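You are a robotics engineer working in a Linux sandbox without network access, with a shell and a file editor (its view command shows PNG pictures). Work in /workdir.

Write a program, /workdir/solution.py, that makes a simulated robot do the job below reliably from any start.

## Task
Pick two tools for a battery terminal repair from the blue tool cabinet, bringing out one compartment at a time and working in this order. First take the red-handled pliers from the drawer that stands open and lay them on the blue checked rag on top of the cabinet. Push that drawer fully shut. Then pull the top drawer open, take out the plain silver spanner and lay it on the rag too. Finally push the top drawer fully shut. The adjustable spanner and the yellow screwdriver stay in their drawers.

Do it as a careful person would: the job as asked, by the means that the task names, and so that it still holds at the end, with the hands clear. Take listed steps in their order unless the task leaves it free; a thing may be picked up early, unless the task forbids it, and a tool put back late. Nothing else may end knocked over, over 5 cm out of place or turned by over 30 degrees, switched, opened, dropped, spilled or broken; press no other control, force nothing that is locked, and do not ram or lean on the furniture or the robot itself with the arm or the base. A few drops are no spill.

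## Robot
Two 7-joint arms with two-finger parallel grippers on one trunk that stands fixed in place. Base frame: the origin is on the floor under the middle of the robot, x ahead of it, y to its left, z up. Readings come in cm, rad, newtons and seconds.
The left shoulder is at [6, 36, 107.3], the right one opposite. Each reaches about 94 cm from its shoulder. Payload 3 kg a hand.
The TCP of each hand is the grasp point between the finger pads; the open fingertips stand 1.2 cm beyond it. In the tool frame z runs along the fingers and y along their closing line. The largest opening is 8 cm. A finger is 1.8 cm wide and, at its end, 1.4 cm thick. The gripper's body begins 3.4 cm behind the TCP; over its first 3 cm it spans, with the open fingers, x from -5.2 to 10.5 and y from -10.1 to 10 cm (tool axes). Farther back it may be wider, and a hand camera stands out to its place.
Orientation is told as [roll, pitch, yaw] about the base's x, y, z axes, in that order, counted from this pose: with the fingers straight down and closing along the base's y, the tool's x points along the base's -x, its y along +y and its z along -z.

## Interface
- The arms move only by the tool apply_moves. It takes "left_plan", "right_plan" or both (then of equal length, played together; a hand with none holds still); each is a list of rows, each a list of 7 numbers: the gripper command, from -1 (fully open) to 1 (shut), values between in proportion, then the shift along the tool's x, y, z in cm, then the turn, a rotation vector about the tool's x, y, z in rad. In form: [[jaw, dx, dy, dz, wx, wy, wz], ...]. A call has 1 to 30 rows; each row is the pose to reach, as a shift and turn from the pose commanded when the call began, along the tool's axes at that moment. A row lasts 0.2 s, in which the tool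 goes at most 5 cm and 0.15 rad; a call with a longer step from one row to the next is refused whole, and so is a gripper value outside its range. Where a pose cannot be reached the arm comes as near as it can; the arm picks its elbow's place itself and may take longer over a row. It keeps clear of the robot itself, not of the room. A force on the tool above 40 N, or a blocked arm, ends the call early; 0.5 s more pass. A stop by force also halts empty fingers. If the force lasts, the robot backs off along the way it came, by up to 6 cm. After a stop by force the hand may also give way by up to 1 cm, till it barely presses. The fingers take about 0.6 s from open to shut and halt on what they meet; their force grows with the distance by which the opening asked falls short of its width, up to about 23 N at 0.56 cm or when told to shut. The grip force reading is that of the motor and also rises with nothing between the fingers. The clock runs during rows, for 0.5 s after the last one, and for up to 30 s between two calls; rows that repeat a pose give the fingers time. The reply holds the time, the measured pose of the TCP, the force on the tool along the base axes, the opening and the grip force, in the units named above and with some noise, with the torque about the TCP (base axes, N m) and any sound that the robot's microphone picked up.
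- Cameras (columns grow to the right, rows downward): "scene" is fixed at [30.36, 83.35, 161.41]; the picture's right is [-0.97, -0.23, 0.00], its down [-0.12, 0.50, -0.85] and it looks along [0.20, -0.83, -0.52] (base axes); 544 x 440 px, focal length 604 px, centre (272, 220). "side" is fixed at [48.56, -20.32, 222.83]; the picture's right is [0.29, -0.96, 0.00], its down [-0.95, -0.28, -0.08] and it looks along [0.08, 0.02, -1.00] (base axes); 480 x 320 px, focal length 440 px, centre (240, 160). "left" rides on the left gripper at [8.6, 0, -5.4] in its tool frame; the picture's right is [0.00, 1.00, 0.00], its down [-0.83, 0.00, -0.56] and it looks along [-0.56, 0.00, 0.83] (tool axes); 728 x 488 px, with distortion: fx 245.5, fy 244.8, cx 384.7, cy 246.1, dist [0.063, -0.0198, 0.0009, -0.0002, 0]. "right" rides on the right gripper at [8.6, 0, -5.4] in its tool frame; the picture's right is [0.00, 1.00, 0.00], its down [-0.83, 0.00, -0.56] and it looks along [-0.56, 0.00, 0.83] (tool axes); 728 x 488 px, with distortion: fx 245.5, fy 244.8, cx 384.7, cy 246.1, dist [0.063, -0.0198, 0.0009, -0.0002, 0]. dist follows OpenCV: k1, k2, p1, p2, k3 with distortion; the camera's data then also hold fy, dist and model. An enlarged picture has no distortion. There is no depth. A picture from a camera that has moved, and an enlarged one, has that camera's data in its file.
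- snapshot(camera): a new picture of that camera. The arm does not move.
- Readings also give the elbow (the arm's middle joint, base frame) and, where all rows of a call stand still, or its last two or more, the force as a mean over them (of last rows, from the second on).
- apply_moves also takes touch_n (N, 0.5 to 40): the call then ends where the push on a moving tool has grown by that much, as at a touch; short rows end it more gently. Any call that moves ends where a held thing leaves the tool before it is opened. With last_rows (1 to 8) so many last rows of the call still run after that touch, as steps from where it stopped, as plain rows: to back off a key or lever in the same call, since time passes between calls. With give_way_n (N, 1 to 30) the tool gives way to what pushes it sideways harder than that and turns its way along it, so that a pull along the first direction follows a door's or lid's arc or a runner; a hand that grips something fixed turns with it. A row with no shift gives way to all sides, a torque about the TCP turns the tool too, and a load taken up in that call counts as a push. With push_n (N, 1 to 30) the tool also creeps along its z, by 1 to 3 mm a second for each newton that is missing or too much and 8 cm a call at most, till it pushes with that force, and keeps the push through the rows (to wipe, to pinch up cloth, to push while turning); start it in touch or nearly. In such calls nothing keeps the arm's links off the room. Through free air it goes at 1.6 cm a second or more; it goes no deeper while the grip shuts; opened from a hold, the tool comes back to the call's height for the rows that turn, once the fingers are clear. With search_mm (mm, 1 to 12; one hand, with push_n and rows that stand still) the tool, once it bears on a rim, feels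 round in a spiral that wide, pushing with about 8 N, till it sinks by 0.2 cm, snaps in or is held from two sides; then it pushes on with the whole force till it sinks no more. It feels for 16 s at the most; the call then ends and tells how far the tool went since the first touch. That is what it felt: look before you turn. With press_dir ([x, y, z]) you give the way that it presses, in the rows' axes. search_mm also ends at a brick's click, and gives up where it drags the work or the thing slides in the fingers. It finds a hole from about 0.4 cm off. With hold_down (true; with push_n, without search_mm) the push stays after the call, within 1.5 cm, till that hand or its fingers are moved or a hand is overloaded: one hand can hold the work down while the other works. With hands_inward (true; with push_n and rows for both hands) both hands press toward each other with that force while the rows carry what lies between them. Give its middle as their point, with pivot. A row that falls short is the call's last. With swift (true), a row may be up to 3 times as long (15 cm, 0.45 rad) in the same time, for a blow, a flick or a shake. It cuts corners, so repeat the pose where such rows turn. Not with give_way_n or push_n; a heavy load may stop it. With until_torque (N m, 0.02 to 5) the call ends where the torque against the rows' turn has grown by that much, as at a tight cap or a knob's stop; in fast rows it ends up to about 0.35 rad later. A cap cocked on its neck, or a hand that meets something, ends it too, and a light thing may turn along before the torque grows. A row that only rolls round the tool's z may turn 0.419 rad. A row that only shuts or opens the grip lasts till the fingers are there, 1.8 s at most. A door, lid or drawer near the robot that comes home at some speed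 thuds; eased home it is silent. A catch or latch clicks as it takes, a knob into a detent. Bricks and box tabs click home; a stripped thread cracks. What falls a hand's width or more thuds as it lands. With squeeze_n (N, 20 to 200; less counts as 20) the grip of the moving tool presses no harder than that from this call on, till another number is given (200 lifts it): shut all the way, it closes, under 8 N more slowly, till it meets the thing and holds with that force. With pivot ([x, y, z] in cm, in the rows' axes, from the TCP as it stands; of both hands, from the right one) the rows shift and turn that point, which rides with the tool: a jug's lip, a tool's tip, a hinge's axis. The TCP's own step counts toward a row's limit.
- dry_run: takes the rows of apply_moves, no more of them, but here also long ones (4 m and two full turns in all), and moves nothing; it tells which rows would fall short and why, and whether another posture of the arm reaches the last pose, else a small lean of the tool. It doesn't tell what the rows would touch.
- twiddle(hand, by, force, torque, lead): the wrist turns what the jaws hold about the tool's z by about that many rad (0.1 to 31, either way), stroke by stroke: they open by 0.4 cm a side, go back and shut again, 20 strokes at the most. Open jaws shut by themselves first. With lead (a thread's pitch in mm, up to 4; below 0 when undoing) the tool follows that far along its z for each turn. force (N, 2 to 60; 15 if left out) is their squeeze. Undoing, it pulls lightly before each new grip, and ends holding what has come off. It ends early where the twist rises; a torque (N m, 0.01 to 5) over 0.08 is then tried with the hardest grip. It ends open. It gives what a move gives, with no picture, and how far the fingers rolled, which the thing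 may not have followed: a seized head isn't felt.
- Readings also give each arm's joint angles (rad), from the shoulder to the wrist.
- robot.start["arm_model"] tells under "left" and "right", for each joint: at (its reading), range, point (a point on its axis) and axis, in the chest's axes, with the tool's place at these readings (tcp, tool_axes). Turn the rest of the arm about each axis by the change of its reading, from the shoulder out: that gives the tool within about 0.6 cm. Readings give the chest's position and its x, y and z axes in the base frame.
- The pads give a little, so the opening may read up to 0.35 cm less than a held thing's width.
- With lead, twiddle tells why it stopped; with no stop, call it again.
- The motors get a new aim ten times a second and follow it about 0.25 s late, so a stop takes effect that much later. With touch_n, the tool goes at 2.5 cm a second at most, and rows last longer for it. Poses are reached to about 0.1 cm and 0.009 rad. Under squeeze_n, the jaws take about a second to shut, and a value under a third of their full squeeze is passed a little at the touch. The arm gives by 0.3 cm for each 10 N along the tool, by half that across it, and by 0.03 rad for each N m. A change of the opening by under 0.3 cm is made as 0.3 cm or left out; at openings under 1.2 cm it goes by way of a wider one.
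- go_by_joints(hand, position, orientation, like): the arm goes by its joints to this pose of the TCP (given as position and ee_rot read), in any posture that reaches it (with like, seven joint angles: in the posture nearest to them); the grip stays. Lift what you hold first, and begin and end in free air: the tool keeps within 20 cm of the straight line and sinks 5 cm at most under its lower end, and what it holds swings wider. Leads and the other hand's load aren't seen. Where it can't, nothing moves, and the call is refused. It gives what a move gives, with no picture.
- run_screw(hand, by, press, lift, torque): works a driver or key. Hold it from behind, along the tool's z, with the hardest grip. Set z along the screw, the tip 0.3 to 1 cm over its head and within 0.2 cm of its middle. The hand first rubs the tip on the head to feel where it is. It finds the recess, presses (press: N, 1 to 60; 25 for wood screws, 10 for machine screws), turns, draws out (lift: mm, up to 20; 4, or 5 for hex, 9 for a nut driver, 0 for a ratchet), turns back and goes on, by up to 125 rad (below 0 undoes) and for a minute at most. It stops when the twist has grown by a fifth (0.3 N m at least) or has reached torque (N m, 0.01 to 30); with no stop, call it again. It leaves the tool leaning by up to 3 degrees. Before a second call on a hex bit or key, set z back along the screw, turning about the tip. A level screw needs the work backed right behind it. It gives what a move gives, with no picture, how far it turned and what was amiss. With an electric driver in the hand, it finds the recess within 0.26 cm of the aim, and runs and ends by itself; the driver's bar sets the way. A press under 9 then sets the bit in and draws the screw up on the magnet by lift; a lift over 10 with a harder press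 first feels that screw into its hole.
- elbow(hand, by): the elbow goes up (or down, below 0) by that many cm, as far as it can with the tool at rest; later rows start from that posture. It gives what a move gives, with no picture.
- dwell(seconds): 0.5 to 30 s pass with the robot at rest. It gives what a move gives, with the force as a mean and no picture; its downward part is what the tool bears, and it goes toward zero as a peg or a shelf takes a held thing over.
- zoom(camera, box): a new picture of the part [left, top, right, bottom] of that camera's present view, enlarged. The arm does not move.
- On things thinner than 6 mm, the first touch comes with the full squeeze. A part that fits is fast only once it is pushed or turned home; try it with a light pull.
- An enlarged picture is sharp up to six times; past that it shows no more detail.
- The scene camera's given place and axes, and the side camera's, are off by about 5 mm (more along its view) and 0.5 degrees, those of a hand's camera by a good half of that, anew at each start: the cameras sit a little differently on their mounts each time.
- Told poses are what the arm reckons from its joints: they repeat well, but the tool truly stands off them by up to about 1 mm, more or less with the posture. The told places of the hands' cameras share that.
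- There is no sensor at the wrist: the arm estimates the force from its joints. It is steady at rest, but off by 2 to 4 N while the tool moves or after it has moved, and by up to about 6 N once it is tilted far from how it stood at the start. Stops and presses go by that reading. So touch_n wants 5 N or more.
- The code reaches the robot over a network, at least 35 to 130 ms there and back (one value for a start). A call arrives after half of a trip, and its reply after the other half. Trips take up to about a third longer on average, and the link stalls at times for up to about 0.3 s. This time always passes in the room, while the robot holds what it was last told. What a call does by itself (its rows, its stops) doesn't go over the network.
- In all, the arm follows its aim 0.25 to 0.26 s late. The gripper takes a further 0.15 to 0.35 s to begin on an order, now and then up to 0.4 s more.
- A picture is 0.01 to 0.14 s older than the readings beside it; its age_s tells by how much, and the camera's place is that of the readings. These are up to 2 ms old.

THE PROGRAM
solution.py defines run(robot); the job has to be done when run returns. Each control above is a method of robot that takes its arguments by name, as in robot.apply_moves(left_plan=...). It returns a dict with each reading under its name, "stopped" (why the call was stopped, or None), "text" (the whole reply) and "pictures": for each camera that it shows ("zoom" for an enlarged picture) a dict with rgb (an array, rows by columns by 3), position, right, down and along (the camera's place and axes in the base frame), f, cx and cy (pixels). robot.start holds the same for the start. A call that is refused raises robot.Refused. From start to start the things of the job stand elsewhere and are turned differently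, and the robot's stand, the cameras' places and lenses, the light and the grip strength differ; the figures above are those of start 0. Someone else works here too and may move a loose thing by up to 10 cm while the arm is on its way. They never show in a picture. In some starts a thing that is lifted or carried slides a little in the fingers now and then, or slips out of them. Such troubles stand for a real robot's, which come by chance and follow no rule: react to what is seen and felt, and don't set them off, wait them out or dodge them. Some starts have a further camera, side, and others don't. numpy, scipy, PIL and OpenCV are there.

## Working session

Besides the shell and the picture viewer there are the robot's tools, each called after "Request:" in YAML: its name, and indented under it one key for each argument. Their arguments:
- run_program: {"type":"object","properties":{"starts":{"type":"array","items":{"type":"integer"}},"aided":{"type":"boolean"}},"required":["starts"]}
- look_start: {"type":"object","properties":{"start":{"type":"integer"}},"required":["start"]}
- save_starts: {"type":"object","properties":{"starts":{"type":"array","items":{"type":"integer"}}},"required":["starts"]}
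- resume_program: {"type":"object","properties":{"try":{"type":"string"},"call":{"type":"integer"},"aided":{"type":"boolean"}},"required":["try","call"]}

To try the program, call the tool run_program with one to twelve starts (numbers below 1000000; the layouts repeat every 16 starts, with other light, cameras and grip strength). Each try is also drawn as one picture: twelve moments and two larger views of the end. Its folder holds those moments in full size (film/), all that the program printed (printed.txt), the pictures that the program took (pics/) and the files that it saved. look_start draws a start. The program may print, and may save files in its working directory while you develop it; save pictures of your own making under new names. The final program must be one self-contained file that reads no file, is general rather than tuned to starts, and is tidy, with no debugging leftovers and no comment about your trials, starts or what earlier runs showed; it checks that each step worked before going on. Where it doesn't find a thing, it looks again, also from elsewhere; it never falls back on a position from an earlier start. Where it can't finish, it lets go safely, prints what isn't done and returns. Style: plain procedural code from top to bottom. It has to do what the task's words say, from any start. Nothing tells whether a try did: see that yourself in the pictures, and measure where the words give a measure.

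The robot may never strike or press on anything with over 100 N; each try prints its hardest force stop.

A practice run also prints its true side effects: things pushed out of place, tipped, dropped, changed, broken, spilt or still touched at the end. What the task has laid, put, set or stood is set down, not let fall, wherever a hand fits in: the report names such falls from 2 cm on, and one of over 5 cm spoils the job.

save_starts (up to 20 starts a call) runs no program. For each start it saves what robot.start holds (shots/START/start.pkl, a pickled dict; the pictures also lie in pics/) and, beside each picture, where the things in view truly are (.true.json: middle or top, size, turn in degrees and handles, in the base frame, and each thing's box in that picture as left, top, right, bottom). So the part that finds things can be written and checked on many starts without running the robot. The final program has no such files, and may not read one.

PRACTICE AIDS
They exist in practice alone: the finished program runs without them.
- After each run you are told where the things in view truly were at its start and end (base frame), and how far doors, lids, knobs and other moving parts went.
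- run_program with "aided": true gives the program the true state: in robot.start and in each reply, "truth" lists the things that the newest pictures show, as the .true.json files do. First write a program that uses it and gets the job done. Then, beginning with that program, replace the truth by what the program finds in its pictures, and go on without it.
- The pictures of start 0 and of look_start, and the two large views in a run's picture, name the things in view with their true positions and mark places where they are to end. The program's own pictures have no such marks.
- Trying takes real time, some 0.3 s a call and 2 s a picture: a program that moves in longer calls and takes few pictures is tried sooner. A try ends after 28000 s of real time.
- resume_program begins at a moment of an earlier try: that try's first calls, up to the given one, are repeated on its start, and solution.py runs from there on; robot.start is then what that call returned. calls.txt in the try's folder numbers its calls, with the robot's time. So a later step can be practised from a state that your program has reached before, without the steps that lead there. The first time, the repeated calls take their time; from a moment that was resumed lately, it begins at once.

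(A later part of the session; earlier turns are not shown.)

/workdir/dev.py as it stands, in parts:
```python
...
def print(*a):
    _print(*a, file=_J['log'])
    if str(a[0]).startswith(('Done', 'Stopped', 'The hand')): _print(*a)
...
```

View /workdir/runs/016_start217/film.png

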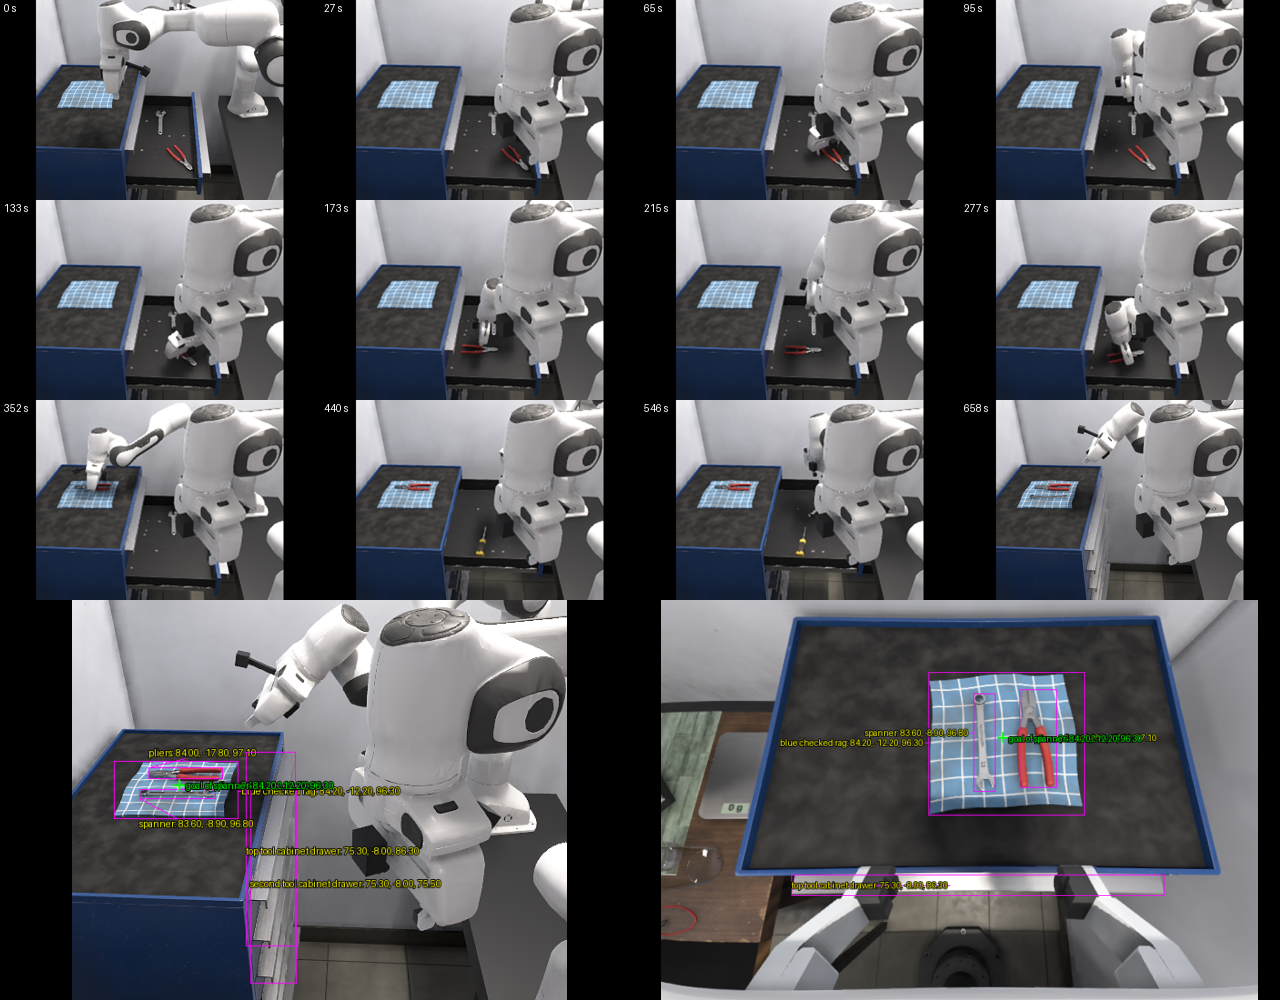

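View /workdir/runs/016_start223/film.png

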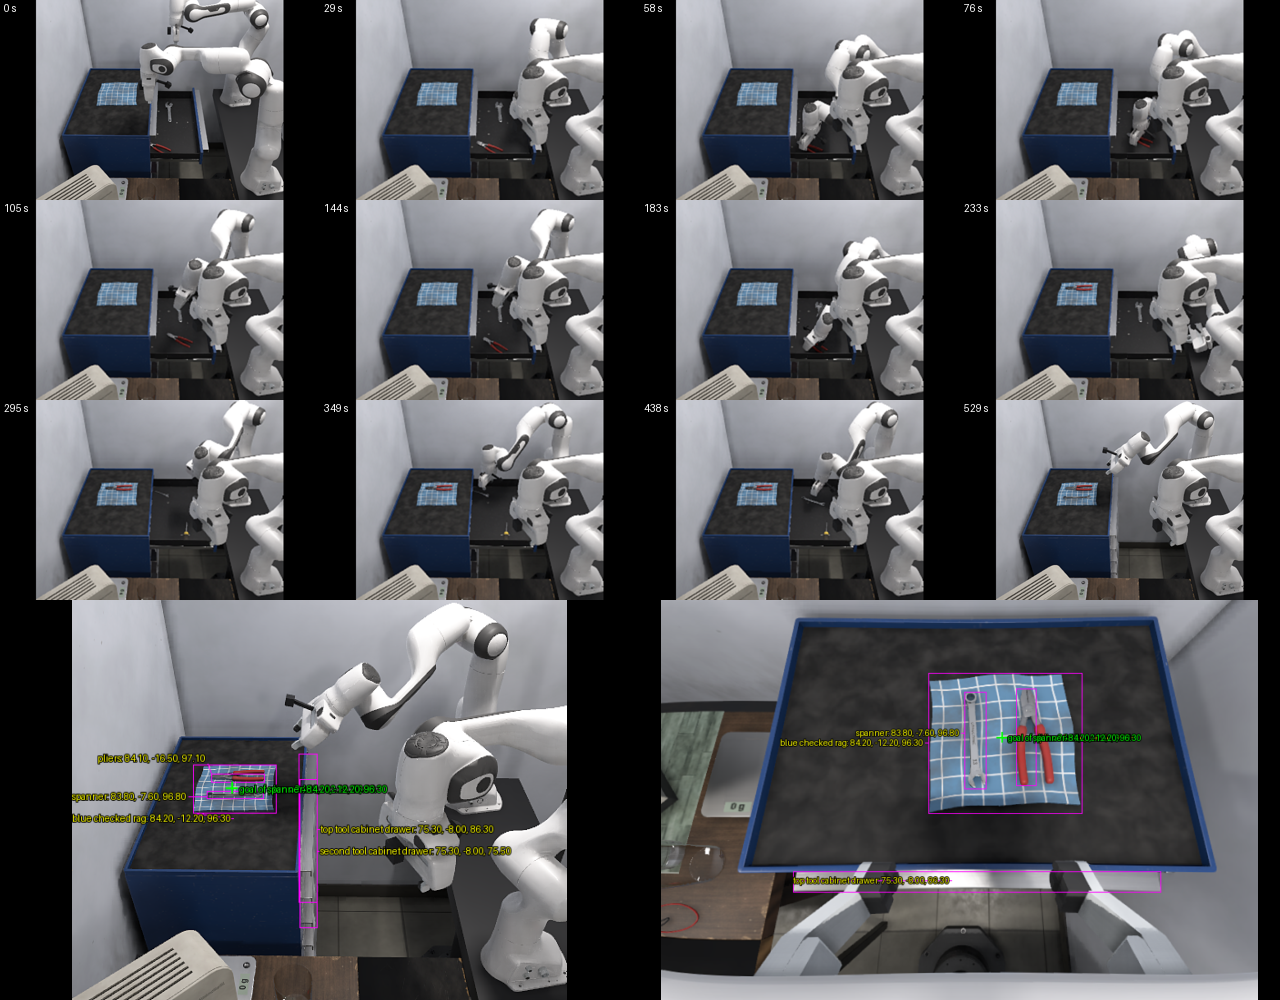

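```bash
cd /workdir && cat > tcalls.py <<'EOF'
import sys,glob,re
for d in sorted(sum((glob.glob(a) for a in sys.argv[1:]),[])):
    rows=[l.split() for l in open(d+'/calls.txt')]
    n=[int(r[0]) for r in rows]; t=[0]+[float(r[1]) for r in rows]; k=''.join(r[3][0] for r in rows)
    print(d)
    for m in re.finditer(r'aas(as)?(a+)',k):
        i=m.start(2); j=m.end(2)
        print('   call %3d t=%3.0f %s n=%2d '%(n[i],t[i],'2looks' if m.group(1) else '1look ',j-i),' '.join('%.1f'%(t[x+1]-t[x]) for x in range(i,j)))
EOF
python3 tcalls.py 'runs/015_*' 'runs/016_*'
```

```text
runs/015_start208
   call  12 t= 32 2looks n=13  5.2 2.8 0.8 2.4 1.8 1.4 3.2 1.8 4.8 5.0 0.8 2.2 3.0
   call  79 t=192 2looks n=13  3.9 2.5 0.8 2.5 1.6 1.2 2.1 2.1 4.4 5.1 0.8 2.0 2.7
runs/015_start209
   call  15 t= 38 2looks n=13  5.1 3.1 0.7 2.4 1.9 1.5 3.0 2.4 5.0 5.0 0.8 2.2 3.0
   call  72 t=177 2looks n= 7  4.0 2.6 0.8 2.2 1.5 1.8 7.5
   call  90 t=220 2looks n=13  4.0 2.7 0.8 2.5 1.6 1.2 2.0 3.4 5.2 5.2 0.8 2.2 3.0
runs/015_start210
   call  13 t= 34 2looks n=13  5.1 3.2 0.7 2.4 1.8 1.2 3.2 5.6 5.6 5.3 0.8 2.2 2.7
   call  73 t=181 2looks n=13  3.9 2.8 0.8 2.6 1.8 1.2 2.0 3.0 4.6 4.8 0.8 2.2 3.0
runs/015_start211
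   call  13 t= 35 2looks n=13  5.2 2.9 0.8 2.3 1.8 1.7 3.2 2.1 4.9 4.9 0.9 2.2 2.9
   call  71 t=177 2looks n=13  4.0 3.0 0.8 2.4 1.9 1.2 2.0 2.1 4.0 5.2 0.8 2.2 2.9
runs/015_start212
   call  22 t= 56 2looks n= 9  5.1 2.7 0.7 2.4 1.0 3.3 2.6 1.4 11.2
   call  42 t=114 2looks n=13  5.1 2.6 0.7 2.2 1.6 1.2 2.9 3.2 5.6 5.1 0.8 2.1 2.8
   call 101 t=255 2looks n= 8  3.9 2.7 0.7 1.0 4.8 1.7 1.4 7.2
   call 121 t=302 2looks n=14  3.7 2.6 0.7 2.4 1.6 1.4 1.9 6.6 0.9 4.5 5.0 0.8 2.2 2.9
runs/015_start213
   call  22 t= 58 2looks n=13  4.9 3.0 0.7 2.2 1.7 1.2 3.0 3.5 4.8 5.0 0.8 2.0 2.9
   call  83 t=201 2looks n=13  4.0 2.6 0.8 2.4 1.5 1.4 2.0 0.9 4.0 4.9 0.8 2.2 2.7
runs/015_start214
   call  11 t= 30 2looks n= 9  4.8 3.3 0.8 2.3 1.7 1.2 1.8 1.7 5.6
   call  29 t= 78 2looks n=13  5.2 2.8 0.7 2.2 1.7 1.2 3.1 5.7 5.4 4.7 0.8 2.1 3.0
   call  86 t=216 2looks n= 8  3.8 3.1 0.7 1.0 2.1 1.7 1.4 9.0
   call 104 t=260 2looks n=13  3.9 2.6 0.7 2.6 1.7 1.2 1.9 4.0 3.9 4.9 0.7 2.2 2.9
runs/015_start215
   call  23 t= 60 2looks n=13  5.1 3.1 0.9 2.4 1.9 1.4 3.2 2.7 5.1 5.0 0.9 2.0 2.8
   call  84 t=208 2looks n= 8  3.9 2.8 0.8 1.0 4.8 1.9 1.4 7.0
   call 104 t=255 2looks n=13  4.0 2.8 0.9 2.2 1.8 1.3 2.0 4.0 4.7 5.2 0.8 2.2 2.9
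runs/016_start216
   call  13 t= 34 2looks n=13  5.1 3.0 0.8 2.2 1.8 1.4 3.0 1.6 5.0 5.2 0.8 2.2 2.8
   call  72 t=174 2looks n=13  4.1 2.5 0.9 2.4 1.7 1.2 2.0 5.8 5.3 4.9 0.8 2.2 3.0
runs/016_start217
   call  23 t= 60 2looks n= 9  5.1 2.3 0.8 2.3 1.0 3.2 2.2 1.3 11.3
   call  45 t=121 2looks n=11  5.1 2.6 0.8 2.4 1.7 1.2 3.1 3.0 2.1 1.8 2.7
   call  68 t=178 2looks n= 9  5.0 2.9 0.7 2.2 1.8 1.1 1.1 1.8 8.6
   call  86 t=229 2looks n= 1  13.6
   call  96 t=267 2looks n= 7  5.0 2.5 0.7 2.2 1.5 1.8 12.0
   call 112 t=318 2looks n=14  4.9 2.8 0.8 2.1 1.8 1.2 3.1 6.6 0.8 4.9 4.7 0.8 1.9 3.0
   call 175 t=465 2looks n= 9  4.0 2.6 0.7 2.6 1.0 3.1 2.6 1.3 7.0
   call 196 t=513 2looks n= 9  4.0 2.9 0.8 2.3 1.8 1.2 1.2 1.8 3.6
   call 218 t=558 2looks n=13  3.9 2.9 0.8 2.5 1.8 1.1 2.0 3.0 5.1 4.8 0.8 2.2 2.7
runs/016_start218
   call  14 t= 36 2looks n=13  5.2 2.7 0.8 2.4 1.9 1.2 3.0 3.2 5.3 4.9 0.8 2.2 2.9
   call  71 t=175 2looks n=13  4.1 2.6 0.8 2.7 1.6 1.2 2.0 3.9 4.6 4.7 0.8 2.3 2.8
runs/016_start219
   call  13 t= 33 2looks n=13  5.0 3.1 0.8 2.2 1.7 1.4 3.0 2.0 5.1 5.1 0.8 2.1 3.0
   call  77 t=182 2looks n=13  3.8 2.8 0.7 2.2 1.6 1.1 2.1 4.2 4.2 5.2 0.7 2.0 3.0
runs/016_start220
   call  11 t= 29 2looks n=13  5.0 3.1 0.8 2.2 1.9 1.7 3.2 1.4 4.8 5.0 0.8 2.2 2.7
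   call  69 t=167 2looks n= 8  3.9 2.2 0.8 1.0 3.6 1.7 1.4 7.7
   call  90 t=215 2looks n=13  4.0 2.9 0.8 2.4 1.6 1.1 2.0 4.0 4.4 4.9 0.8 2.2 2.9
runs/016_start221
   call  27 t= 65 2looks n=13  5.0 3.3 0.8 2.4 1.8 1.6 3.1 2.0 6.2 4.9 0.8 2.2 3.1
   call  86 t=210 2looks n=13  4.1 2.8 0.8 2.4 1.8 1.3 2.0 3.2 5.0 4.9 0.8 2.3 2.8
runs/016_start222
   call  24 t= 58 2looks n= 9  4.8 2.3 0.7 2.4 0.9 3.2 2.5 1.3 11.2
   call  44 t=115 2looks n=13  5.0 2.0 0.7 2.2 1.5 1.2 3.1 2.7 5.1 4.5 0.7 2.2 2.9
   call  98 t=248 2looks n= 9  3.9 2.9 0.7 2.4 1.7 1.2 1.7 1.8 2.7
   call 116 t=287 2looks n=13  3.8 3.3 0.7 2.2 1.7 1.2 1.9 1.8 5.5 5.3 0.7 2.2 2.9
runs/016_start223
   call  22 t= 58 2looks n= 9  5.1 3.0 0.8 2.3 1.0 4.0 2.2 1.4 11.2
   call  43 t=119 2looks n= 9  5.1 2.7 0.8 2.4 1.8 1.1 1.4 1.8 7.8
   call  65 t=177 2looks n=13  5.1 2.9 0.8 2.4 1.8 1.2 3.0 2.5 5.3 5.1 0.8 2.1 3.0
   call 143 t=353 2looks n= 9  3.8 3.0 0.8 2.4 1.0 6.4 2.6 1.3 6.9
   call 163 t=402 2looks n= 9  4.0 2.6 0.7 2.6 1.8 1.2 1.2 1.8 4.2
   call 181 t=442 2looks n=13  3.7 2.7 0.8 2.4 1.6 1.2 1.9 2.0 4.6 4.7 0.8 2.1 2.8
```

Request:
run_program:
  starts: [48000,48001,48002,48003,48004,48005,48006,48007]
  aided: false

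```text
start 48000: the program ran to its end; ended at 316 s after 126 calls; force stops 0; side effects: none; picture: runs/017_start48000/film.png
truly, at the start (base frame, cm): pliers middle [52.6, -6.2, 73.7], turned 158.0 degrees; blue checked rag middle [84.2, -22.2, 96.3], its own corners [[71.1, -10.5, 96.3], [72.3, -34.4, 96.3], [96.4, -33.4, 96.3], [95.3, -9.5, 96.3]], 100% lying open; second tool cabinet drawer middle [45.2, -18.0, 75.5], slid to 30.0 (shut 0.0, open 37.5); top tool cabinet drawer middle [75.2, -18.0, 86.3], slid to 0.0 (shut 0.0, open 37.5); adjustable spanner middle [51.1, -31.9, 73.7], turned -88.0 degrees
truly, at the end (base frame, cm): pliers middle [84.0, -26.2, 97.1], turned -176.0 degrees; blue checked rag middle [84.2, -22.2, 96.3], its own corners [[71.1, -10.5, 96.3], [72.4, -34.4, 96.3], [96.5, -33.3, 96.3], [95.3, -9.5, 96.3]], 100% lying open; second tool cabinet drawer middle [75.2, -18.0, 75.5], slid to -0.0 (shut 0.0, open 37.5); top tool cabinet drawer middle [75.2, -18.0, 86.3], slid to -0.0 (shut 0.0, open 37.5); spanner middle [83.9, -18.2, 96.8], turned -176.0 degrees
truly, parts that move: second tool cabinet drawer slides from 0 (shut) to 375 (open) mm: 300 at the start, -0 to 300 on the way, -0 at the end; top tool cabinet drawer slides from 0 (shut) to 375 (open) mm: 0 at the start, 0 to 372.7 on the way, -0 at the end; digital scale tare button slides from 0 (shut) to 2 (open) mm: -0 at the start, -0 to -0 on the way, -0 at the end; third tool cabinet drawer slides from 0 (shut) to 375 (open) mm: 0 at the start, 0 to 0 on the way, 0 at the end
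Done: the pliers and the spanner lie on the rag and both drawers are shut.

start 48001: the program ran to its end; ended at 337 s after 143 calls; force stops 1, the hardest at 49 N; side effects: none; picture: runs/017_start48001/film.png
truly, at the start (base frame, cm): pliers middle [64.4, 1.8, 73.7], turned -135.0 degrees; blue checked rag middle [94.2, -17.2, 96.3], its own corners [[81.1, -5.5, 96.3], [82.3, -29.4, 96.3], [106.5, -28.4, 96.3], [105.3, -4.5, 96.3]], 100% lying open; second tool cabinet drawer middle [55.3, -13.0, 75.5], slid to 30.0 (shut 0.0, open 37.5); top tool cabinet drawer middle [85.3, -13.0, 86.3], slid to 0.0 (shut 0.0, open 37.5)
truly, at the end (base frame, cm): pliers middle [94.8, -22.6, 97.1], turned 4.0 degrees; blue checked rag middle [94.2, -17.2, 96.3], its own corners [[81.1, -5.6, 96.3], [82.4, -29.4, 96.3], [106.4, -28.4, 96.3], [105.2, -4.5, 96.3]], 100% lying open; second tool cabinet drawer middle [85.3, -13.0, 75.5], slid to -0.0 (shut 0.0, open 37.5); top tool cabinet drawer middle [85.3, -13.0, 86.3], slid to -0.0 (shut 0.0, open 37.5); spanner middle [93.9, -13.8, 96.8], turned -177.0 degrees
truly, parts that move: second tool cabinet drawer slides from 0 (shut) to 375 (open) mm: 300 at the start, -0 to 300 on the way, -0 at the end; top tool cabinet drawer slides from 0 (shut) to 375 (open) mm: 0 at the start, 0 to 370.5 on the way, -0 at the end; third tool cabinet drawer slides from 0 (shut) to 375 (open) mm: 0 at the start, 0 to 0 on the way, 0 at the end; fourth tool cabinet drawer slides from 0 (shut) to 375 (open) mm: 0 at the start, 0 to 0 on the way, 0 at the end; digital scale tare button slides from 0 (shut) to 2 (open) mm: -0 at the start, -0 to -0 on the way, -0 at the end
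Done: the pliers and the spanner lie on the rag and both drawers are shut.

start 48002: the program ran to its end; ended at 260 s after 109 calls; force stops 0; side effects: none; picture: runs/017_start48002/film.png
truly, at the start (base frame, cm): pliers middle [46.1, 15.0, 73.7], turned 136.0 degrees; blue checked rag middle [84.2, -12.2, 96.3], its own corners [[71.1, -0.5, 96.3], [72.3, -24.4, 96.3], [96.4, -23.4, 96.3], [95.3, 0.5, 96.3]], 100% lying open; second tool cabinet drawer middle [45.3, -8.0, 75.5], slid to 30.0 (shut 0.0, open 37.5); top tool cabinet drawer middle [75.3, -8.0, 86.3], slid to 0.0 (shut 0.0, open 37.5); adjustable spanner middle [51.1, -21.9, 73.7], turned -88.0 degrees
truly, at the end (base frame, cm): pliers middle [84.6, -18.3, 97.1], turned 3.0 degrees; blue checked rag middle [84.2, -12.2, 96.3], its own corners [[71.1, -0.5, 96.3], [72.3, -24.4, 96.3], [96.4, -23.4, 96.3], [95.3, 0.5, 96.3]], 100% lying open; second tool cabinet drawer middle [75.3, -8.0, 75.5], slid to -0.0 (shut 0.0, open 37.5); top tool cabinet drawer middle [75.3, -8.0, 86.3], slid to -0.0 (shut 0.0, open 37.5); spanner middle [84.6, -7.8, 96.8], turned 3.0 degrees
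truly, parts that move: second tool cabinet drawer slides from 0 (shut) to 375 (open) mm: 300 at the start, -0 to 300 on the way, -0 at the end; top tool cabinet drawer slides from 0 (shut) to 375 (open) mm: 0 at the start, 0 to 370.5 on the way, -0 at the end; third tool cabinet drawer slides from 0 (shut) to 375 (open) mm: 0 at the start, 0 to 0 on the way, 0 at the end; digital scale tare button slides from 0 (shut) to 2 (open) mm: -0 at the start, -0 to -0 on the way, -0 at the end; fourth tool cabinet drawer slides from 0 (shut) to 375 (open) mm: 0 at the start, 0 to 0 on the way, 0 at the end
Done: the pliers and the spanner lie on the rag and both drawers are shut.

start 48003: the program ran to its end; ended at 301 s after 123 calls; force stops 0; side effects: none; picture: runs/017_start48003/film.png
truly, at the start (base frame, cm): pliers middle [64.6, -2.4, 73.7], turned -29.0 degrees; blue checked rag middle [94.2, -12.2, 96.3], its own corners [[81.1, -0.5, 96.3], [82.3, -24.4, 96.3], [106.5, -23.4, 96.3], [105.3, 0.5, 96.3]], 100% lying open; second tool cabinet drawer middle [55.3, -8.0, 75.5], slid to 30.0 (shut 0.0, open 37.5); top tool cabinet drawer middle [85.3, -8.0, 86.3], slid to 0.0 (shut 0.0, open 37.5); adjustable spanner middle [61.1, -21.9, 73.7], turned -88.0 degrees
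truly, at the end (base frame, cm): pliers middle [92.5, -19.4, 97.1], turned 4.0 degrees; blue checked rag middle [94.1, -12.2, 96.3], its own corners [[81.1, -0.5, 96.3], [82.2, -24.3, 96.3], [106.3, -23.4, 96.3], [105.3, 0.5, 96.3]], 100% lying open; second tool cabinet drawer middle [85.3, -8.0, 75.5], slid to -0.0 (shut 0.0, open 37.5); top tool cabinet drawer middle [85.3, -8.0, 86.3], slid to -0.0 (shut 0.0, open 37.5); spanner middle [91.2, -8.2, 96.8], turned -176.0 degrees
truly, parts that move: second tool cabinet drawer slides from 0 (shut) to 375 (open) mm: 300 at the start, -0 to 300 on the way, -0 at the end; top tool cabinet drawer slides from 0 (shut) to 375 (open) mm: 0 at the start, 0 to 369.8 on the way, -0 at the end; third tool cabinet drawer slides from 0 (shut) to 375 (open) mm: 0 at the start, 0 to 0 on the way, 0 at the end; fourth tool cabinet drawer slides from 0 (shut) to 375 (open) mm: 0 at the start, 0 to 0 on the way, 0 at the end; fifth tool cabinet drawer slides from 0 (shut) to 375 (open) mm: 0 at the start, 0 to 0 on the way, 0 at the end; digital scale tare button slides from 0 (shut) to 2 (open) mm: -0 at the start, -0 to -0 on the way, -0 at the end
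Done: the pliers and the spanner lie on the rag and both drawers are shut.

start 48004: the program ran to its end; ended at 396 s after 153 calls; force stops 0; side effects: none; picture: runs/017_start48004/film.png
truly, at the start (base frame, cm): pliers middle [50.3, -3.8, 73.7], turned -65.0 degrees; blue checked rag middle [94.2, -12.2, 96.3], its own corners [[81.1, -0.5, 96.3], [82.3, -24.4, 96.3], [106.5, -23.4, 96.3], [105.3, 0.5, 96.3]], 100% lying open; second tool cabinet drawer middle [55.3, -8.0, 75.5], slid to 30.0 (shut 0.0, open 37.5); top tool cabinet drawer middle [85.3, -8.0, 86.3], slid to 0.0 (shut 0.0, open 37.5)
truly, at the end (base frame, cm): pliers middle [92.2, -18.2, 97.1], turned 3.0 degrees; blue checked rag middle [94.2, -12.2, 96.3], its own corners [[81.1, -0.5, 96.3], [82.3, -24.4, 96.3], [106.5, -23.4, 96.3], [105.3, 0.5, 96.3]], 100% lying open; second tool cabinet drawer middle [85.3, -8.0, 75.5], slid to -0.0 (shut 0.0, open 37.5); top tool cabinet drawer middle [85.3, -8.0, 86.3], slid to -0.0 (shut 0.0, open 37.5); spanner middle [91.1, -8.5, 96.8], turned 4.0 degrees
truly, parts that move: second tool cabinet drawer slides from 0 (shut) to 375 (open) mm: 300 at the start, -0 to 370.1 on the way, -0 at the end; top tool cabinet drawer slides from 0 (shut) to 375 (open) mm: 0 at the start, 0 to 371 on the way, -0 at the end; third tool cabinet drawer slides from 0 (shut) to 375 (open) mm: 0 at the start, 0 to 0 on the way, 0 at the end; fourth tool cabinet drawer slides from 0 (shut) to 375 (open) mm: 0 at the start, 0 to 0 on the way, 0 at the end; digital scale tare button slides from 0 (shut) to 2 (open) mm: -0 at the start, -0 to -0 on the way, -0 at the end
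Done: the pliers and the spanner lie on the rag and both drawers are shut.

start 48005: the program ran to its end; ended at 277 s after 115 calls; force stops 0; side effects: none; picture: runs/017_start48005/film.png
truly, at the start (base frame, cm): pliers middle [67.5, -5.6, 73.7], turned -73.0 degrees; blue checked rag middle [94.2, -17.2, 96.3], its own corners [[81.1, -5.5, 96.3], [82.3, -29.4, 96.3], [106.5, -28.4, 96.3], [105.3, -4.5, 96.3]], 100% lying open; second tool cabinet drawer middle [55.3, -13.0, 75.5], slid to 30.0 (shut 0.0, open 37.5); top tool cabinet drawer middle [85.3, -13.0, 86.3], slid to 0.0 (shut 0.0, open 37.5)
truly, at the end (base frame, cm): pliers middle [94.8, -22.7, 97.1], turned 3.0 degrees; blue checked rag middle [94.2, -17.2, 96.3], its own corners [[81.1, -5.5, 96.3], [82.3, -29.4, 96.3], [106.5, -28.4, 96.3], [105.3, -4.5, 96.3]], 100% lying open; second tool cabinet drawer middle [85.3, -13.0, 75.5], slid to -0.0 (shut 0.0, open 37.5); top tool cabinet drawer middle [85.3, -13.0, 86.3], slid to -0.0 (shut 0.0, open 37.5); spanner middle [92.2, -13.2, 96.8], turned 4.0 degrees
truly, parts that move: second tool cabinet drawer slides from 0 (shut) to 375 (open) mm: 300 at the start, -0 to 368.9 on the way, -0 at the end; top tool cabinet drawer slides from 0 (shut) to 375 (open) mm: 0 at the start, 0 to 370.6 on the way, -0 at the end; third tool cabinet drawer slides from 0 (shut) to 375 (open) mm: 0 at the start, 0 to 0 on the way, 0 at the end; fourth tool cabinet drawer slides from 0 (shut) to 375 (open) mm: 0 at the start, 0 to 0 on the way, 0 at the end; digital scale tare button slides from 0 (shut) to 2 (open) mm: -0 at the start, -0 to -0 on the way, -0 at the end
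Done: the pliers and the spanner lie on the rag and both drawers are shut.

start 48006: the program ran to its end; ended at 298 s after 122 calls; force stops 0; side effects: none; picture: runs/017_start48006/film.png
truly, at the start (base frame, cm): pliers middle [52.8, 4.8, 73.7], turned 42.0 degrees; blue checked rag middle [89.2, -17.2, 96.3], its own corners [[76.1, -5.5, 96.3], [77.3, -29.4, 96.3], [101.4, -28.4, 96.3], [100.3, -4.5, 96.3]], 100% lying open; second tool cabinet drawer middle [50.3, -13.0, 75.5], slid to 30.0 (shut 0.0, open 37.5); top tool cabinet drawer middle [80.3, -13.0, 86.3], slid to 0.0 (shut 0.0, open 37.5); adjustable spanner middle [56.1, -26.9, 73.7], turned -88.0 degrees
truly, at the end (base frame, cm): pliers middle [89.6, -23.0, 97.1], turned 3.0 degrees; blue checked rag middle [89.2, -17.2, 96.3], its own corners [[76.1, -5.5, 96.3], [77.3, -29.4, 96.3], [101.4, -28.4, 96.3], [100.3, -4.5, 96.3]], 100% lying open; second tool cabinet drawer middle [80.3, -13.0, 75.5], slid to -0.0 (shut 0.0, open 37.5); top tool cabinet drawer middle [80.3, -13.0, 86.3], slid to -0.0 (shut 0.0, open 37.5); spanner middle [86.9, -13.3, 96.8], turned -176.0 degrees
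truly, parts that move: second tool cabinet drawer slides from 0 (shut) to 375 (open) mm: 300 at the start, -0 to 300 on the way, -0 at the end; top tool cabinet drawer slides from 0 (shut) to 375 (open) mm: 0 at the start, 0 to 370.9 on the way, -0 at the end; third tool cabinet drawer slides from 0 (shut) to 375 (open) mm: 0 at the start, 0 to 0 on the way, 0 at the end; digital scale tare button slides from 0 (shut) to 2 (open) mm: -0 at the start, -0 to -0 on the way, -0 at the end; fourth tool cabinet drawer slides from 0 (shut) to 375 (open) mm: 0 at the start, 0 to 0 on the way, 0 at the end
Done: the pliers and the spanner lie on the rag and both drawers are shut.

start 48007: the program ran to its end; ended at 319 s after 131 calls; force stops 0; side effects: none; picture: runs/017_start48007/film.png
truly, at the start (base frame, cm): pliers middle [69.7, 3.1, 73.7], turned -48.0 degrees; blue checked rag middle [94.2, -12.2, 96.3], its own corners [[81.1, -0.5, 96.3], [82.3, -24.4, 96.3], [106.5, -23.4, 96.3], [105.3, 0.5, 96.3]], 100% lying open; second tool cabinet drawer middle [55.3, -8.0, 75.5], slid to 30.0 (shut 0.0, open 37.5); top tool cabinet drawer middle [85.3, -8.0, 86.3], slid to 0.0 (shut 0.0, open 37.5)
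truly, at the end (base frame, cm): pliers middle [94.3, -17.8, 97.1], turned 3.0 degrees; blue checked rag middle [94.2, -12.2, 96.3], its own corners [[81.1, -0.5, 96.3], [82.3, -24.4, 96.3], [106.5, -23.4, 96.3], [105.3, 0.5, 96.3]], 100% lying open; second tool cabinet drawer middle [85.3, -8.0, 75.5], slid to -0.0 (shut 0.0, open 37.5); top tool cabinet drawer middle [85.3, -8.0, 86.3], slid to -0.0 (shut 0.0, open 37.5); spanner middle [91.8, -8.5, 96.8], turned -175.0 degrees
truly, parts that move: second tool cabinet drawer slides from 0 (shut) to 375 (open) mm: 300 at the start, -0 to 372.4 on the way, -0 at the end; top tool cabinet drawer slides from 0 (shut) to 375 (open) mm: 0 at the start, 0 to 369.7 on the way, -0 at the end; third tool cabinet drawer slides from 0 (shut) to 375 (open) mm: 0 at the start, 0 to 0 on the way, 0 at the end; fourth tool cabinet drawer slides from 0 (shut) to 375 (open) mm: 0 at the start, 0 to 0 on the way, 0 at the end; digital scale tare button slides from 0 (shut) to 2 (open) mm: -0 at the start, -0 to -0 on the way, -0 at the end
Done: the pliers and the spanner lie on the rag and both drawers are shut.
```

Request:
run_program:
  starts: [731208,731209,731210,731211,731212,731213,731214,731215]
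  aided: false

```text
start 731208: the program ran to its end; ended at 269 s after 114 calls; force stops 0; side effects: none; picture: runs/018_start731208/film.png
truly, at the start (base frame, cm): pliers middle [52.1, 5.8, 73.7], turned -16.0 degrees; blue checked rag middle [84.2, -12.2, 96.3], its own corners [[71.1, -0.5, 96.3], [72.3, -24.4, 96.3], [96.5, -23.4, 96.3], [95.3, 0.5, 96.3]], 100% lying open; second tool cabinet drawer middle [45.3, -8.0, 75.5], slid to 30.0 (shut 0.0, open 37.5); top tool cabinet drawer middle [75.3, -8.0, 86.3], slid to 0.0 (shut 0.0, open 37.5); adjustable spanner middle [51.1, -21.9, 73.7], turned -88.0 degrees
truly, at the end (base frame, cm): pliers middle [84.9, -17.9, 97.1], turned 3.0 degrees; blue checked rag middle [84.2, -12.2, 96.3], its own corners [[71.1, -0.5, 96.3], [72.3, -24.4, 96.3], [96.4, -23.4, 96.3], [95.3, 0.5, 96.3]], 100% lying open; second tool cabinet drawer middle [75.3, -8.0, 75.5], slid to -0.0 (shut 0.0, open 37.5); top tool cabinet drawer middle [75.3, -8.0, 86.3], slid to -0.0 (shut 0.0, open 37.5); spanner middle [84.3, -8.2, 96.8], turned -176.0 degrees
truly, parts that move: second tool cabinet drawer slides from 0 (shut) to 375 (open) mm: 300 at the start, -0 to 300 on the way, -0 at the end; top tool cabinet drawer slides from 0 (shut) to 375 (open) mm: 0 at the start, 0 to 371.1 on the way, -0 at the end; third tool cabinet drawer slides from 0 (shut) to 375 (open) mm: 0 at the start, 0 to 0 on the way, 0 at the end; fourth tool cabinet drawer slides from 0 (shut) to 375 (open) mm: 0 at the start, 0 to 0 on the way, 0 at the end; digital scale tare button slides from 0 (shut) to 2 (open) mm: -0 at the start, -0 to -0 on the way, -0 at the end
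Done: the pliers and the spanner lie on the rag and both drawers are shut.

start 731209: the program ran to its end; ended at 501 s after 197 calls; force stops 0; side effects: none; picture: runs/018_start731209/film.png
truly, at the start (base frame, cm): pliers middle [41.3, 5.5, 73.7], turned 123.0 degrees; blue checked rag middle [84.2, -12.2, 96.3], its own corners [[71.1, -0.5, 96.3], [72.3, -24.4, 96.3], [96.5, -23.4, 96.3], [95.3, 0.5, 96.3]], 100% lying open; second tool cabinet drawer middle [45.3, -8.0, 75.5], slid to 30.0 (shut 0.0, open 37.5); top tool cabinet drawer middle [75.3, -8.0, 86.3], slid to 0.0 (shut 0.0, open 37.5); adjustable spanner middle [51.1, -21.9, 73.7], turned -88.0 degrees
truly, at the end (base frame, cm): pliers middle [84.6, -18.3, 97.1], turned 3.0 degrees; blue checked rag middle [84.2, -12.2, 96.3], its own corners [[71.1, -0.5, 96.3], [72.3, -24.4, 96.3], [96.4, -23.4, 96.3], [95.3, 0.5, 96.3]], 100% lying open; second tool cabinet drawer middle [75.3, -8.0, 75.5], slid to -0.0 (shut 0.0, open 37.5); top tool cabinet drawer middle [75.3, -8.0, 86.3], slid to -0.0 (shut 0.0, open 37.5); spanner middle [82.3, -8.3, 96.8], turned 4.0 degrees
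truly, parts that move: second tool cabinet drawer slides from 0 (shut) to 375 (open) mm: 300 at the start, -0 to 370.9 on the way, -0 at the end; top tool cabinet drawer slides from 0 (shut) to 375 (open) mm: 0 at the start, 0 to 371 on the way, -0 at the end; third tool cabinet drawer slides from 0 (shut) to 375 (open) mm: 0 at the start, 0 to 0 on the way, 0 at the end; digital scale tare button slides from 0 (shut) to 2 (open) mm: -0 at the start, -0 to -0 on the way, -0 at the end
Done: the pliers and the spanner lie on the rag and both drawers are shut.

start 731210: the program ran to its end; ended at 257 s after 106 calls; force stops 0; side effects: none; picture: runs/018_start731210/film.png
truly, at the start (base frame, cm): pliers middle [57.7, 9.0, 73.7], turned 116.0 degrees; blue checked rag middle [94.2, -12.2, 96.3], its own corners [[81.1, -0.5, 96.3], [82.3, -24.4, 96.3], [106.4, -23.4, 96.3], [105.3, 0.5, 96.3]], 100% lying open; second tool cabinet drawer middle [55.3, -8.0, 75.5], slid to 30.0 (shut 0.0, open 37.5); top tool cabinet drawer middle [85.3, -8.0, 86.3], slid to 0.0 (shut 0.0, open 37.5)
truly, at the end (base frame, cm): pliers middle [92.2, -16.4, 97.1], turned -177.0 degrees; blue checked rag middle [94.2, -12.2, 96.3], its own corners [[81.1, -0.5, 96.3], [82.3, -24.4, 96.3], [106.4, -23.4, 96.3], [105.3, 0.5, 96.3]], 100% lying open; second tool cabinet drawer middle [85.3, -8.0, 75.5], slid to -0.0 (shut 0.0, open 37.5); top tool cabinet drawer middle [85.3, -8.0, 86.3], slid to -0.0 (shut 0.0, open 37.5); spanner middle [91.8, -8.2, 96.8], turned -175.0 degrees
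truly, parts that move: second tool cabinet drawer slides from 0 (shut) to 375 (open) mm: 300 at the start, -0 to 300 on the way, -0 at the end; top tool cabinet drawer slides from 0 (shut) to 375 (open) mm: 0 at the start, 0 to 370.7 on the way, -0 at the end; third tool cabinet drawer slides from 0 (shut) to 375 (open) mm: 0 at the start, 0 to 0 on the way, 0 at the end; digital scale tare button slides from 0 (shut) to 2 (open) mm: -0 at the start, -0 to -0 on the way, -0 at the end; fourth tool cabinet drawer slides from 0 (shut) to 375 (open) mm: 0 at the start, 0 to 0 on the way, 0 at the end
Done: the pliers and the spanner lie on the rag and both drawers are shut.

start 731211: the program ran to its end; ended at 342 s after 138 calls; force stops 0; side effects: none; picture: runs/018_start731211/film.png
truly, at the start (base frame, cm): pliers middle [53.2, 8.1, 73.7], turned 150.0 degrees; blue checked rag middle [84.2, -12.2, 96.3], its own corners [[71.1, -0.5, 96.3], [72.3, -24.4, 96.3], [96.5, -23.4, 96.3], [95.3, 0.5, 96.3]], 100% lying open; second tool cabinet drawer middle [45.3, -8.0, 75.5], slid to 30.0 (shut 0.0, open 37.5); top tool cabinet drawer middle [75.3, -8.0, 86.3], slid to 0.0 (shut 0.0, open 37.5)
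truly, at the end (base frame, cm): pliers middle [83.8, -16.3, 97.1], turned -176.0 degrees; blue checked rag middle [84.2, -12.2, 96.3], its own corners [[71.1, -0.5, 96.3], [72.3, -24.4, 96.3], [96.4, -23.4, 96.3], [95.3, 0.5, 96.3]], 100% lying open; second tool cabinet drawer middle [75.3, -8.0, 75.5], slid to -0.0 (shut 0.0, open 37.5); top tool cabinet drawer middle [75.3, -8.0, 86.3], slid to -0.0 (shut 0.0, open 37.5); spanner middle [84.3, -8.2, 96.8], turned -176.0 degrees
truly, parts that move: second tool cabinet drawer slides from 0 (shut) to 375 (open) mm: 300 at the start, -0 to 300 on the way, -0 at the end; top tool cabinet drawer slides from 0 (shut) to 375 (open) mm: 0 at the start, 0 to 371 on the way, -0 at the end; third tool cabinet drawer slides from 0 (shut) to 375 (open) mm: 0 at the start, 0 to 0 on the way, 0 at the end; fourth tool cabinet drawer slides from 0 (shut) to 375 (open) mm: 0 at the start, 0 to 0 on the way, 0 at the end; digital scale tare button slides from 0 (shut) to 2 (open) mm: -0 at the start, -0 to -0 on the way, -0 at the end
Done: the pliers and the spanner lie on the rag and both drawers are shut.

start 731212: the program ran to its end; ended at 299 s after 127 calls; force stops 0; side effects: none; picture: runs/018_start731212/film.png
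truly, at the start (base frame, cm): pliers middle [56.7, -3.5, 73.7], turned 15.0 degrees; blue checked rag middle [84.2, -12.2, 96.3], its own corners [[71.1, -0.5, 96.3], [72.3, -24.4, 96.3], [96.4, -23.4, 96.3], [95.3, 0.5, 96.3]], 100% lying open; second tool cabinet drawer middle [45.3, -8.0, 75.5], slid to 30.0 (shut 0.0, open 37.5); top tool cabinet drawer middle [75.3, -8.0, 86.3], slid to 0.0 (shut 0.0, open 37.5)
truly, at the end (base frame, cm): pliers middle [84.5, -18.4, 97.1], turned 3.0 degrees; blue checked rag middle [84.2, -12.2, 96.3], its own corners [[71.1, -0.5, 96.3], [72.3, -24.4, 96.3], [96.4, -23.4, 96.3], [95.3, 0.5, 96.3]], 100% lying open; second tool cabinet drawer middle [75.3, -8.0, 75.5], slid to -0.0 (shut 0.0, open 37.5); top tool cabinet drawer middle [75.3, -8.0, 86.3], slid to -0.0 (shut 0.0, open 37.5); spanner middle [83.5, -8.1, 96.8], turned -176.0 degrees
truly, parts that move: second tool cabinet drawer slides from 0 (shut) to 375 (open) mm: 300 at the start, -0 to 300 on the way, -0 at the end; top tool cabinet drawer slides from 0 (shut) to 375 (open) mm: 0 at the start, 0 to 370.2 on the way, -0 at the end; digital scale tare button slides from 0 (shut) to 2 (open) mm: -0 at the start, -0 to -0 on the way, -0 at the end; third tool cabinet drawer slides from 0 (shut) to 375 (open) mm: 0 at the start, 0 to 0 on the way, 0 at the end
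Done: the pliers and the spanner lie on the rag and both drawers are shut.

start 731213: the program ran to its end; ended at 287 s after 117 calls; force stops 0; side effects: none; picture: runs/018_start731213/film.png
truly, at the start (base frame, cm): pliers middle [71.8, 13.1, 73.7], turned 36.0 degrees; blue checked rag middle [94.2, -12.2, 96.3], its own corners [[81.1, -0.5, 96.3], [82.3, -24.4, 96.3], [106.4, -23.4, 96.3], [105.3, 0.5, 96.3]], 100% lying open; second tool cabinet drawer middle [55.3, -8.0, 75.5], slid to 30.0 (shut 0.0, open 37.5); top tool cabinet drawer middle [85.3, -8.0, 86.3], slid to 0.0 (shut 0.0, open 37.5)
truly, at the end (base frame, cm): pliers middle [94.5, -17.9, 97.1], turned 3.0 degrees; blue checked rag middle [94.2, -12.2, 96.3], its own corners [[81.1, -0.5, 96.3], [82.3, -24.4, 96.3], [106.4, -23.4, 96.3], [105.3, 0.5, 96.3]], 100% lying open; second tool cabinet drawer middle [85.3, -8.0, 75.5], slid to -0.0 (shut 0.0, open 37.5); top tool cabinet drawer middle [85.3, -8.0, 86.3], slid to -0.0 (shut 0.0, open 37.5); spanner middle [92.7, -8.4, 96.8], turned 4.0 degrees
truly, parts that move: second tool cabinet drawer slides from 0 (shut) to 375 (open) mm: 300 at the start, -0 to 369.4 on the way, -0 at the end; top tool cabinet drawer slides from 0 (shut) to 375 (open) mm: 0 at the start, 0 to 371.2 on the way, -0 at the end; third tool cabinet drawer slides from 0 (shut) to 375 (open) mm: 0 at the start, 0 to 0 on the way, 0 at the end; digital scale tare button slides from 0 (shut) to 2 (open) mm: -0 at the start, -0 to -0 on the way, -0 at the end; fourth tool cabinet drawer slides from 0 (shut) to 375 (open) mm: 0 at the start, 0 to 0 on the way, 0 at the end
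Done: the pliers and the spanner lie on the rag and both drawers are shut.

start 731214: the program ran to its end; ended at 349 s after 134 calls; force stops 0; side effects: none; picture: runs/018_start731214/film.png
truly, at the start (base frame, cm): pliers middle [44.6, 36.1, 73.7], turned 104.0 degrees; blue checked rag middle [82.3, 58.0, 96.3], its own corners [[64.8, 57.0, 96.3], [82.5, 41.0, 96.3], [98.9, 58.8, 96.3], [81.2, 74.8, 96.3]], 100% lying open; second tool cabinet drawer middle [51.8, 33.4, 75.5], slid to 30.0 (shut 0.0, open 37.5); top tool cabinet drawer middle [73.0, 54.6, 86.3], slid to 0.0 (shut 0.0, open 37.5)
truly, at the end (base frame, cm): pliers middle [79.0, 60.5, 97.1], turned 48.0 degrees; blue checked rag middle [82.2, 58.0, 96.3], its own corners [[64.8, 57.0, 96.3], [82.5, 41.0, 96.3], [98.8, 58.7, 96.3], [81.1, 74.7, 96.3]], 100% lying open; second tool cabinet drawer middle [73.0, 54.6, 75.5], slid to -0.0 (shut 0.0, open 37.5); top tool cabinet drawer middle [73.0, 54.6, 86.3], slid to -0.0 (shut 0.0, open 37.5); spanner middle [84.8, 55.0, 96.8], turned -131.0 degrees
truly, parts that move: second tool cabinet drawer slides from 0 (shut) to 375 (open) mm: 300 at the start, -0 to 362.7 on the way, -0 at the end; top tool cabinet drawer slides from 0 (shut) to 375 (open) mm: 0 at the start, 0 to 370.1 on the way, -0 at the end; third tool cabinet drawer slides from 0 (shut) to 375 (open) mm: 0 at the start, 0 to 0 on the way, 0 at the end; fourth tool cabinet drawer slides from 0 (shut) to 375 (open) mm: 0 at the start, 0 to 0 on the way, 0 at the end
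Done: the pliers and the spanner lie on the rag and both drawers are shut.

start 731215: the program ran to its end; ended at 435 s after 178 calls; force stops 0; side effects: none; picture: runs/018_start731215/film.png
truly, at the start (base frame, cm): pliers middle [58.6, 11.7, 73.7], turned -30.0 degrees; blue checked rag middle [84.2, -12.2, 96.3], its own corners [[71.1, -0.5, 96.3], [72.3, -24.4, 96.3], [96.4, -23.4, 96.3], [95.3, 0.5, 96.3]], 100% lying open; second tool cabinet drawer middle [45.3, -8.0, 75.5], slid to 30.0 (shut 0.0, open 37.5); top tool cabinet drawer middle [75.3, -8.0, 86.3], slid to 0.0 (shut 0.0, open 37.5)
truly, at the end (base frame, cm): pliers middle [84.9, -17.7, 97.1], turned 3.0 degrees; blue checked rag middle [84.1, -12.2, 96.3], its own corners [[71.1, -0.5, 96.3], [72.3, -24.4, 96.3], [96.4, -23.4, 96.3], [95.3, 0.4, 96.3]], 100% lying open; second tool cabinet drawer middle [75.3, -8.0, 75.5], slid to -0.0 (shut 0.0, open 37.5); top tool cabinet drawer middle [75.3, -8.0, 86.3], slid to -0.0 (shut 0.0, open 37.5); spanner middle [83.5, -8.1, 96.8], turned -176.0 degrees
truly, parts that move: second tool cabinet drawer slides from 0 (shut) to 375 (open) mm: 300 at the start, -0 to 371.1 on the way, -0 at the end; top tool cabinet drawer slides from 0 (shut) to 375 (open) mm: 0 at the start, 0 to 369.9 on the way, -0 at the end; third tool cabinet drawer slides from 0 (shut) to 375 (open) mm: 0 at the start, 0 to 0 on the way, 0 at the end; digital scale tare button slides from 0 (shut) to 2 (open) mm: -0 at the start, -0 to -0 on the way, -0 at the end; fourth tool cabinet drawer slides from 0 (shut) to 375 (open) mm: 0 at the start, 0 to 0 on the way, 0 at the end
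Done: the pliers and the spanner lie on the rag and both drawers are shut.
```

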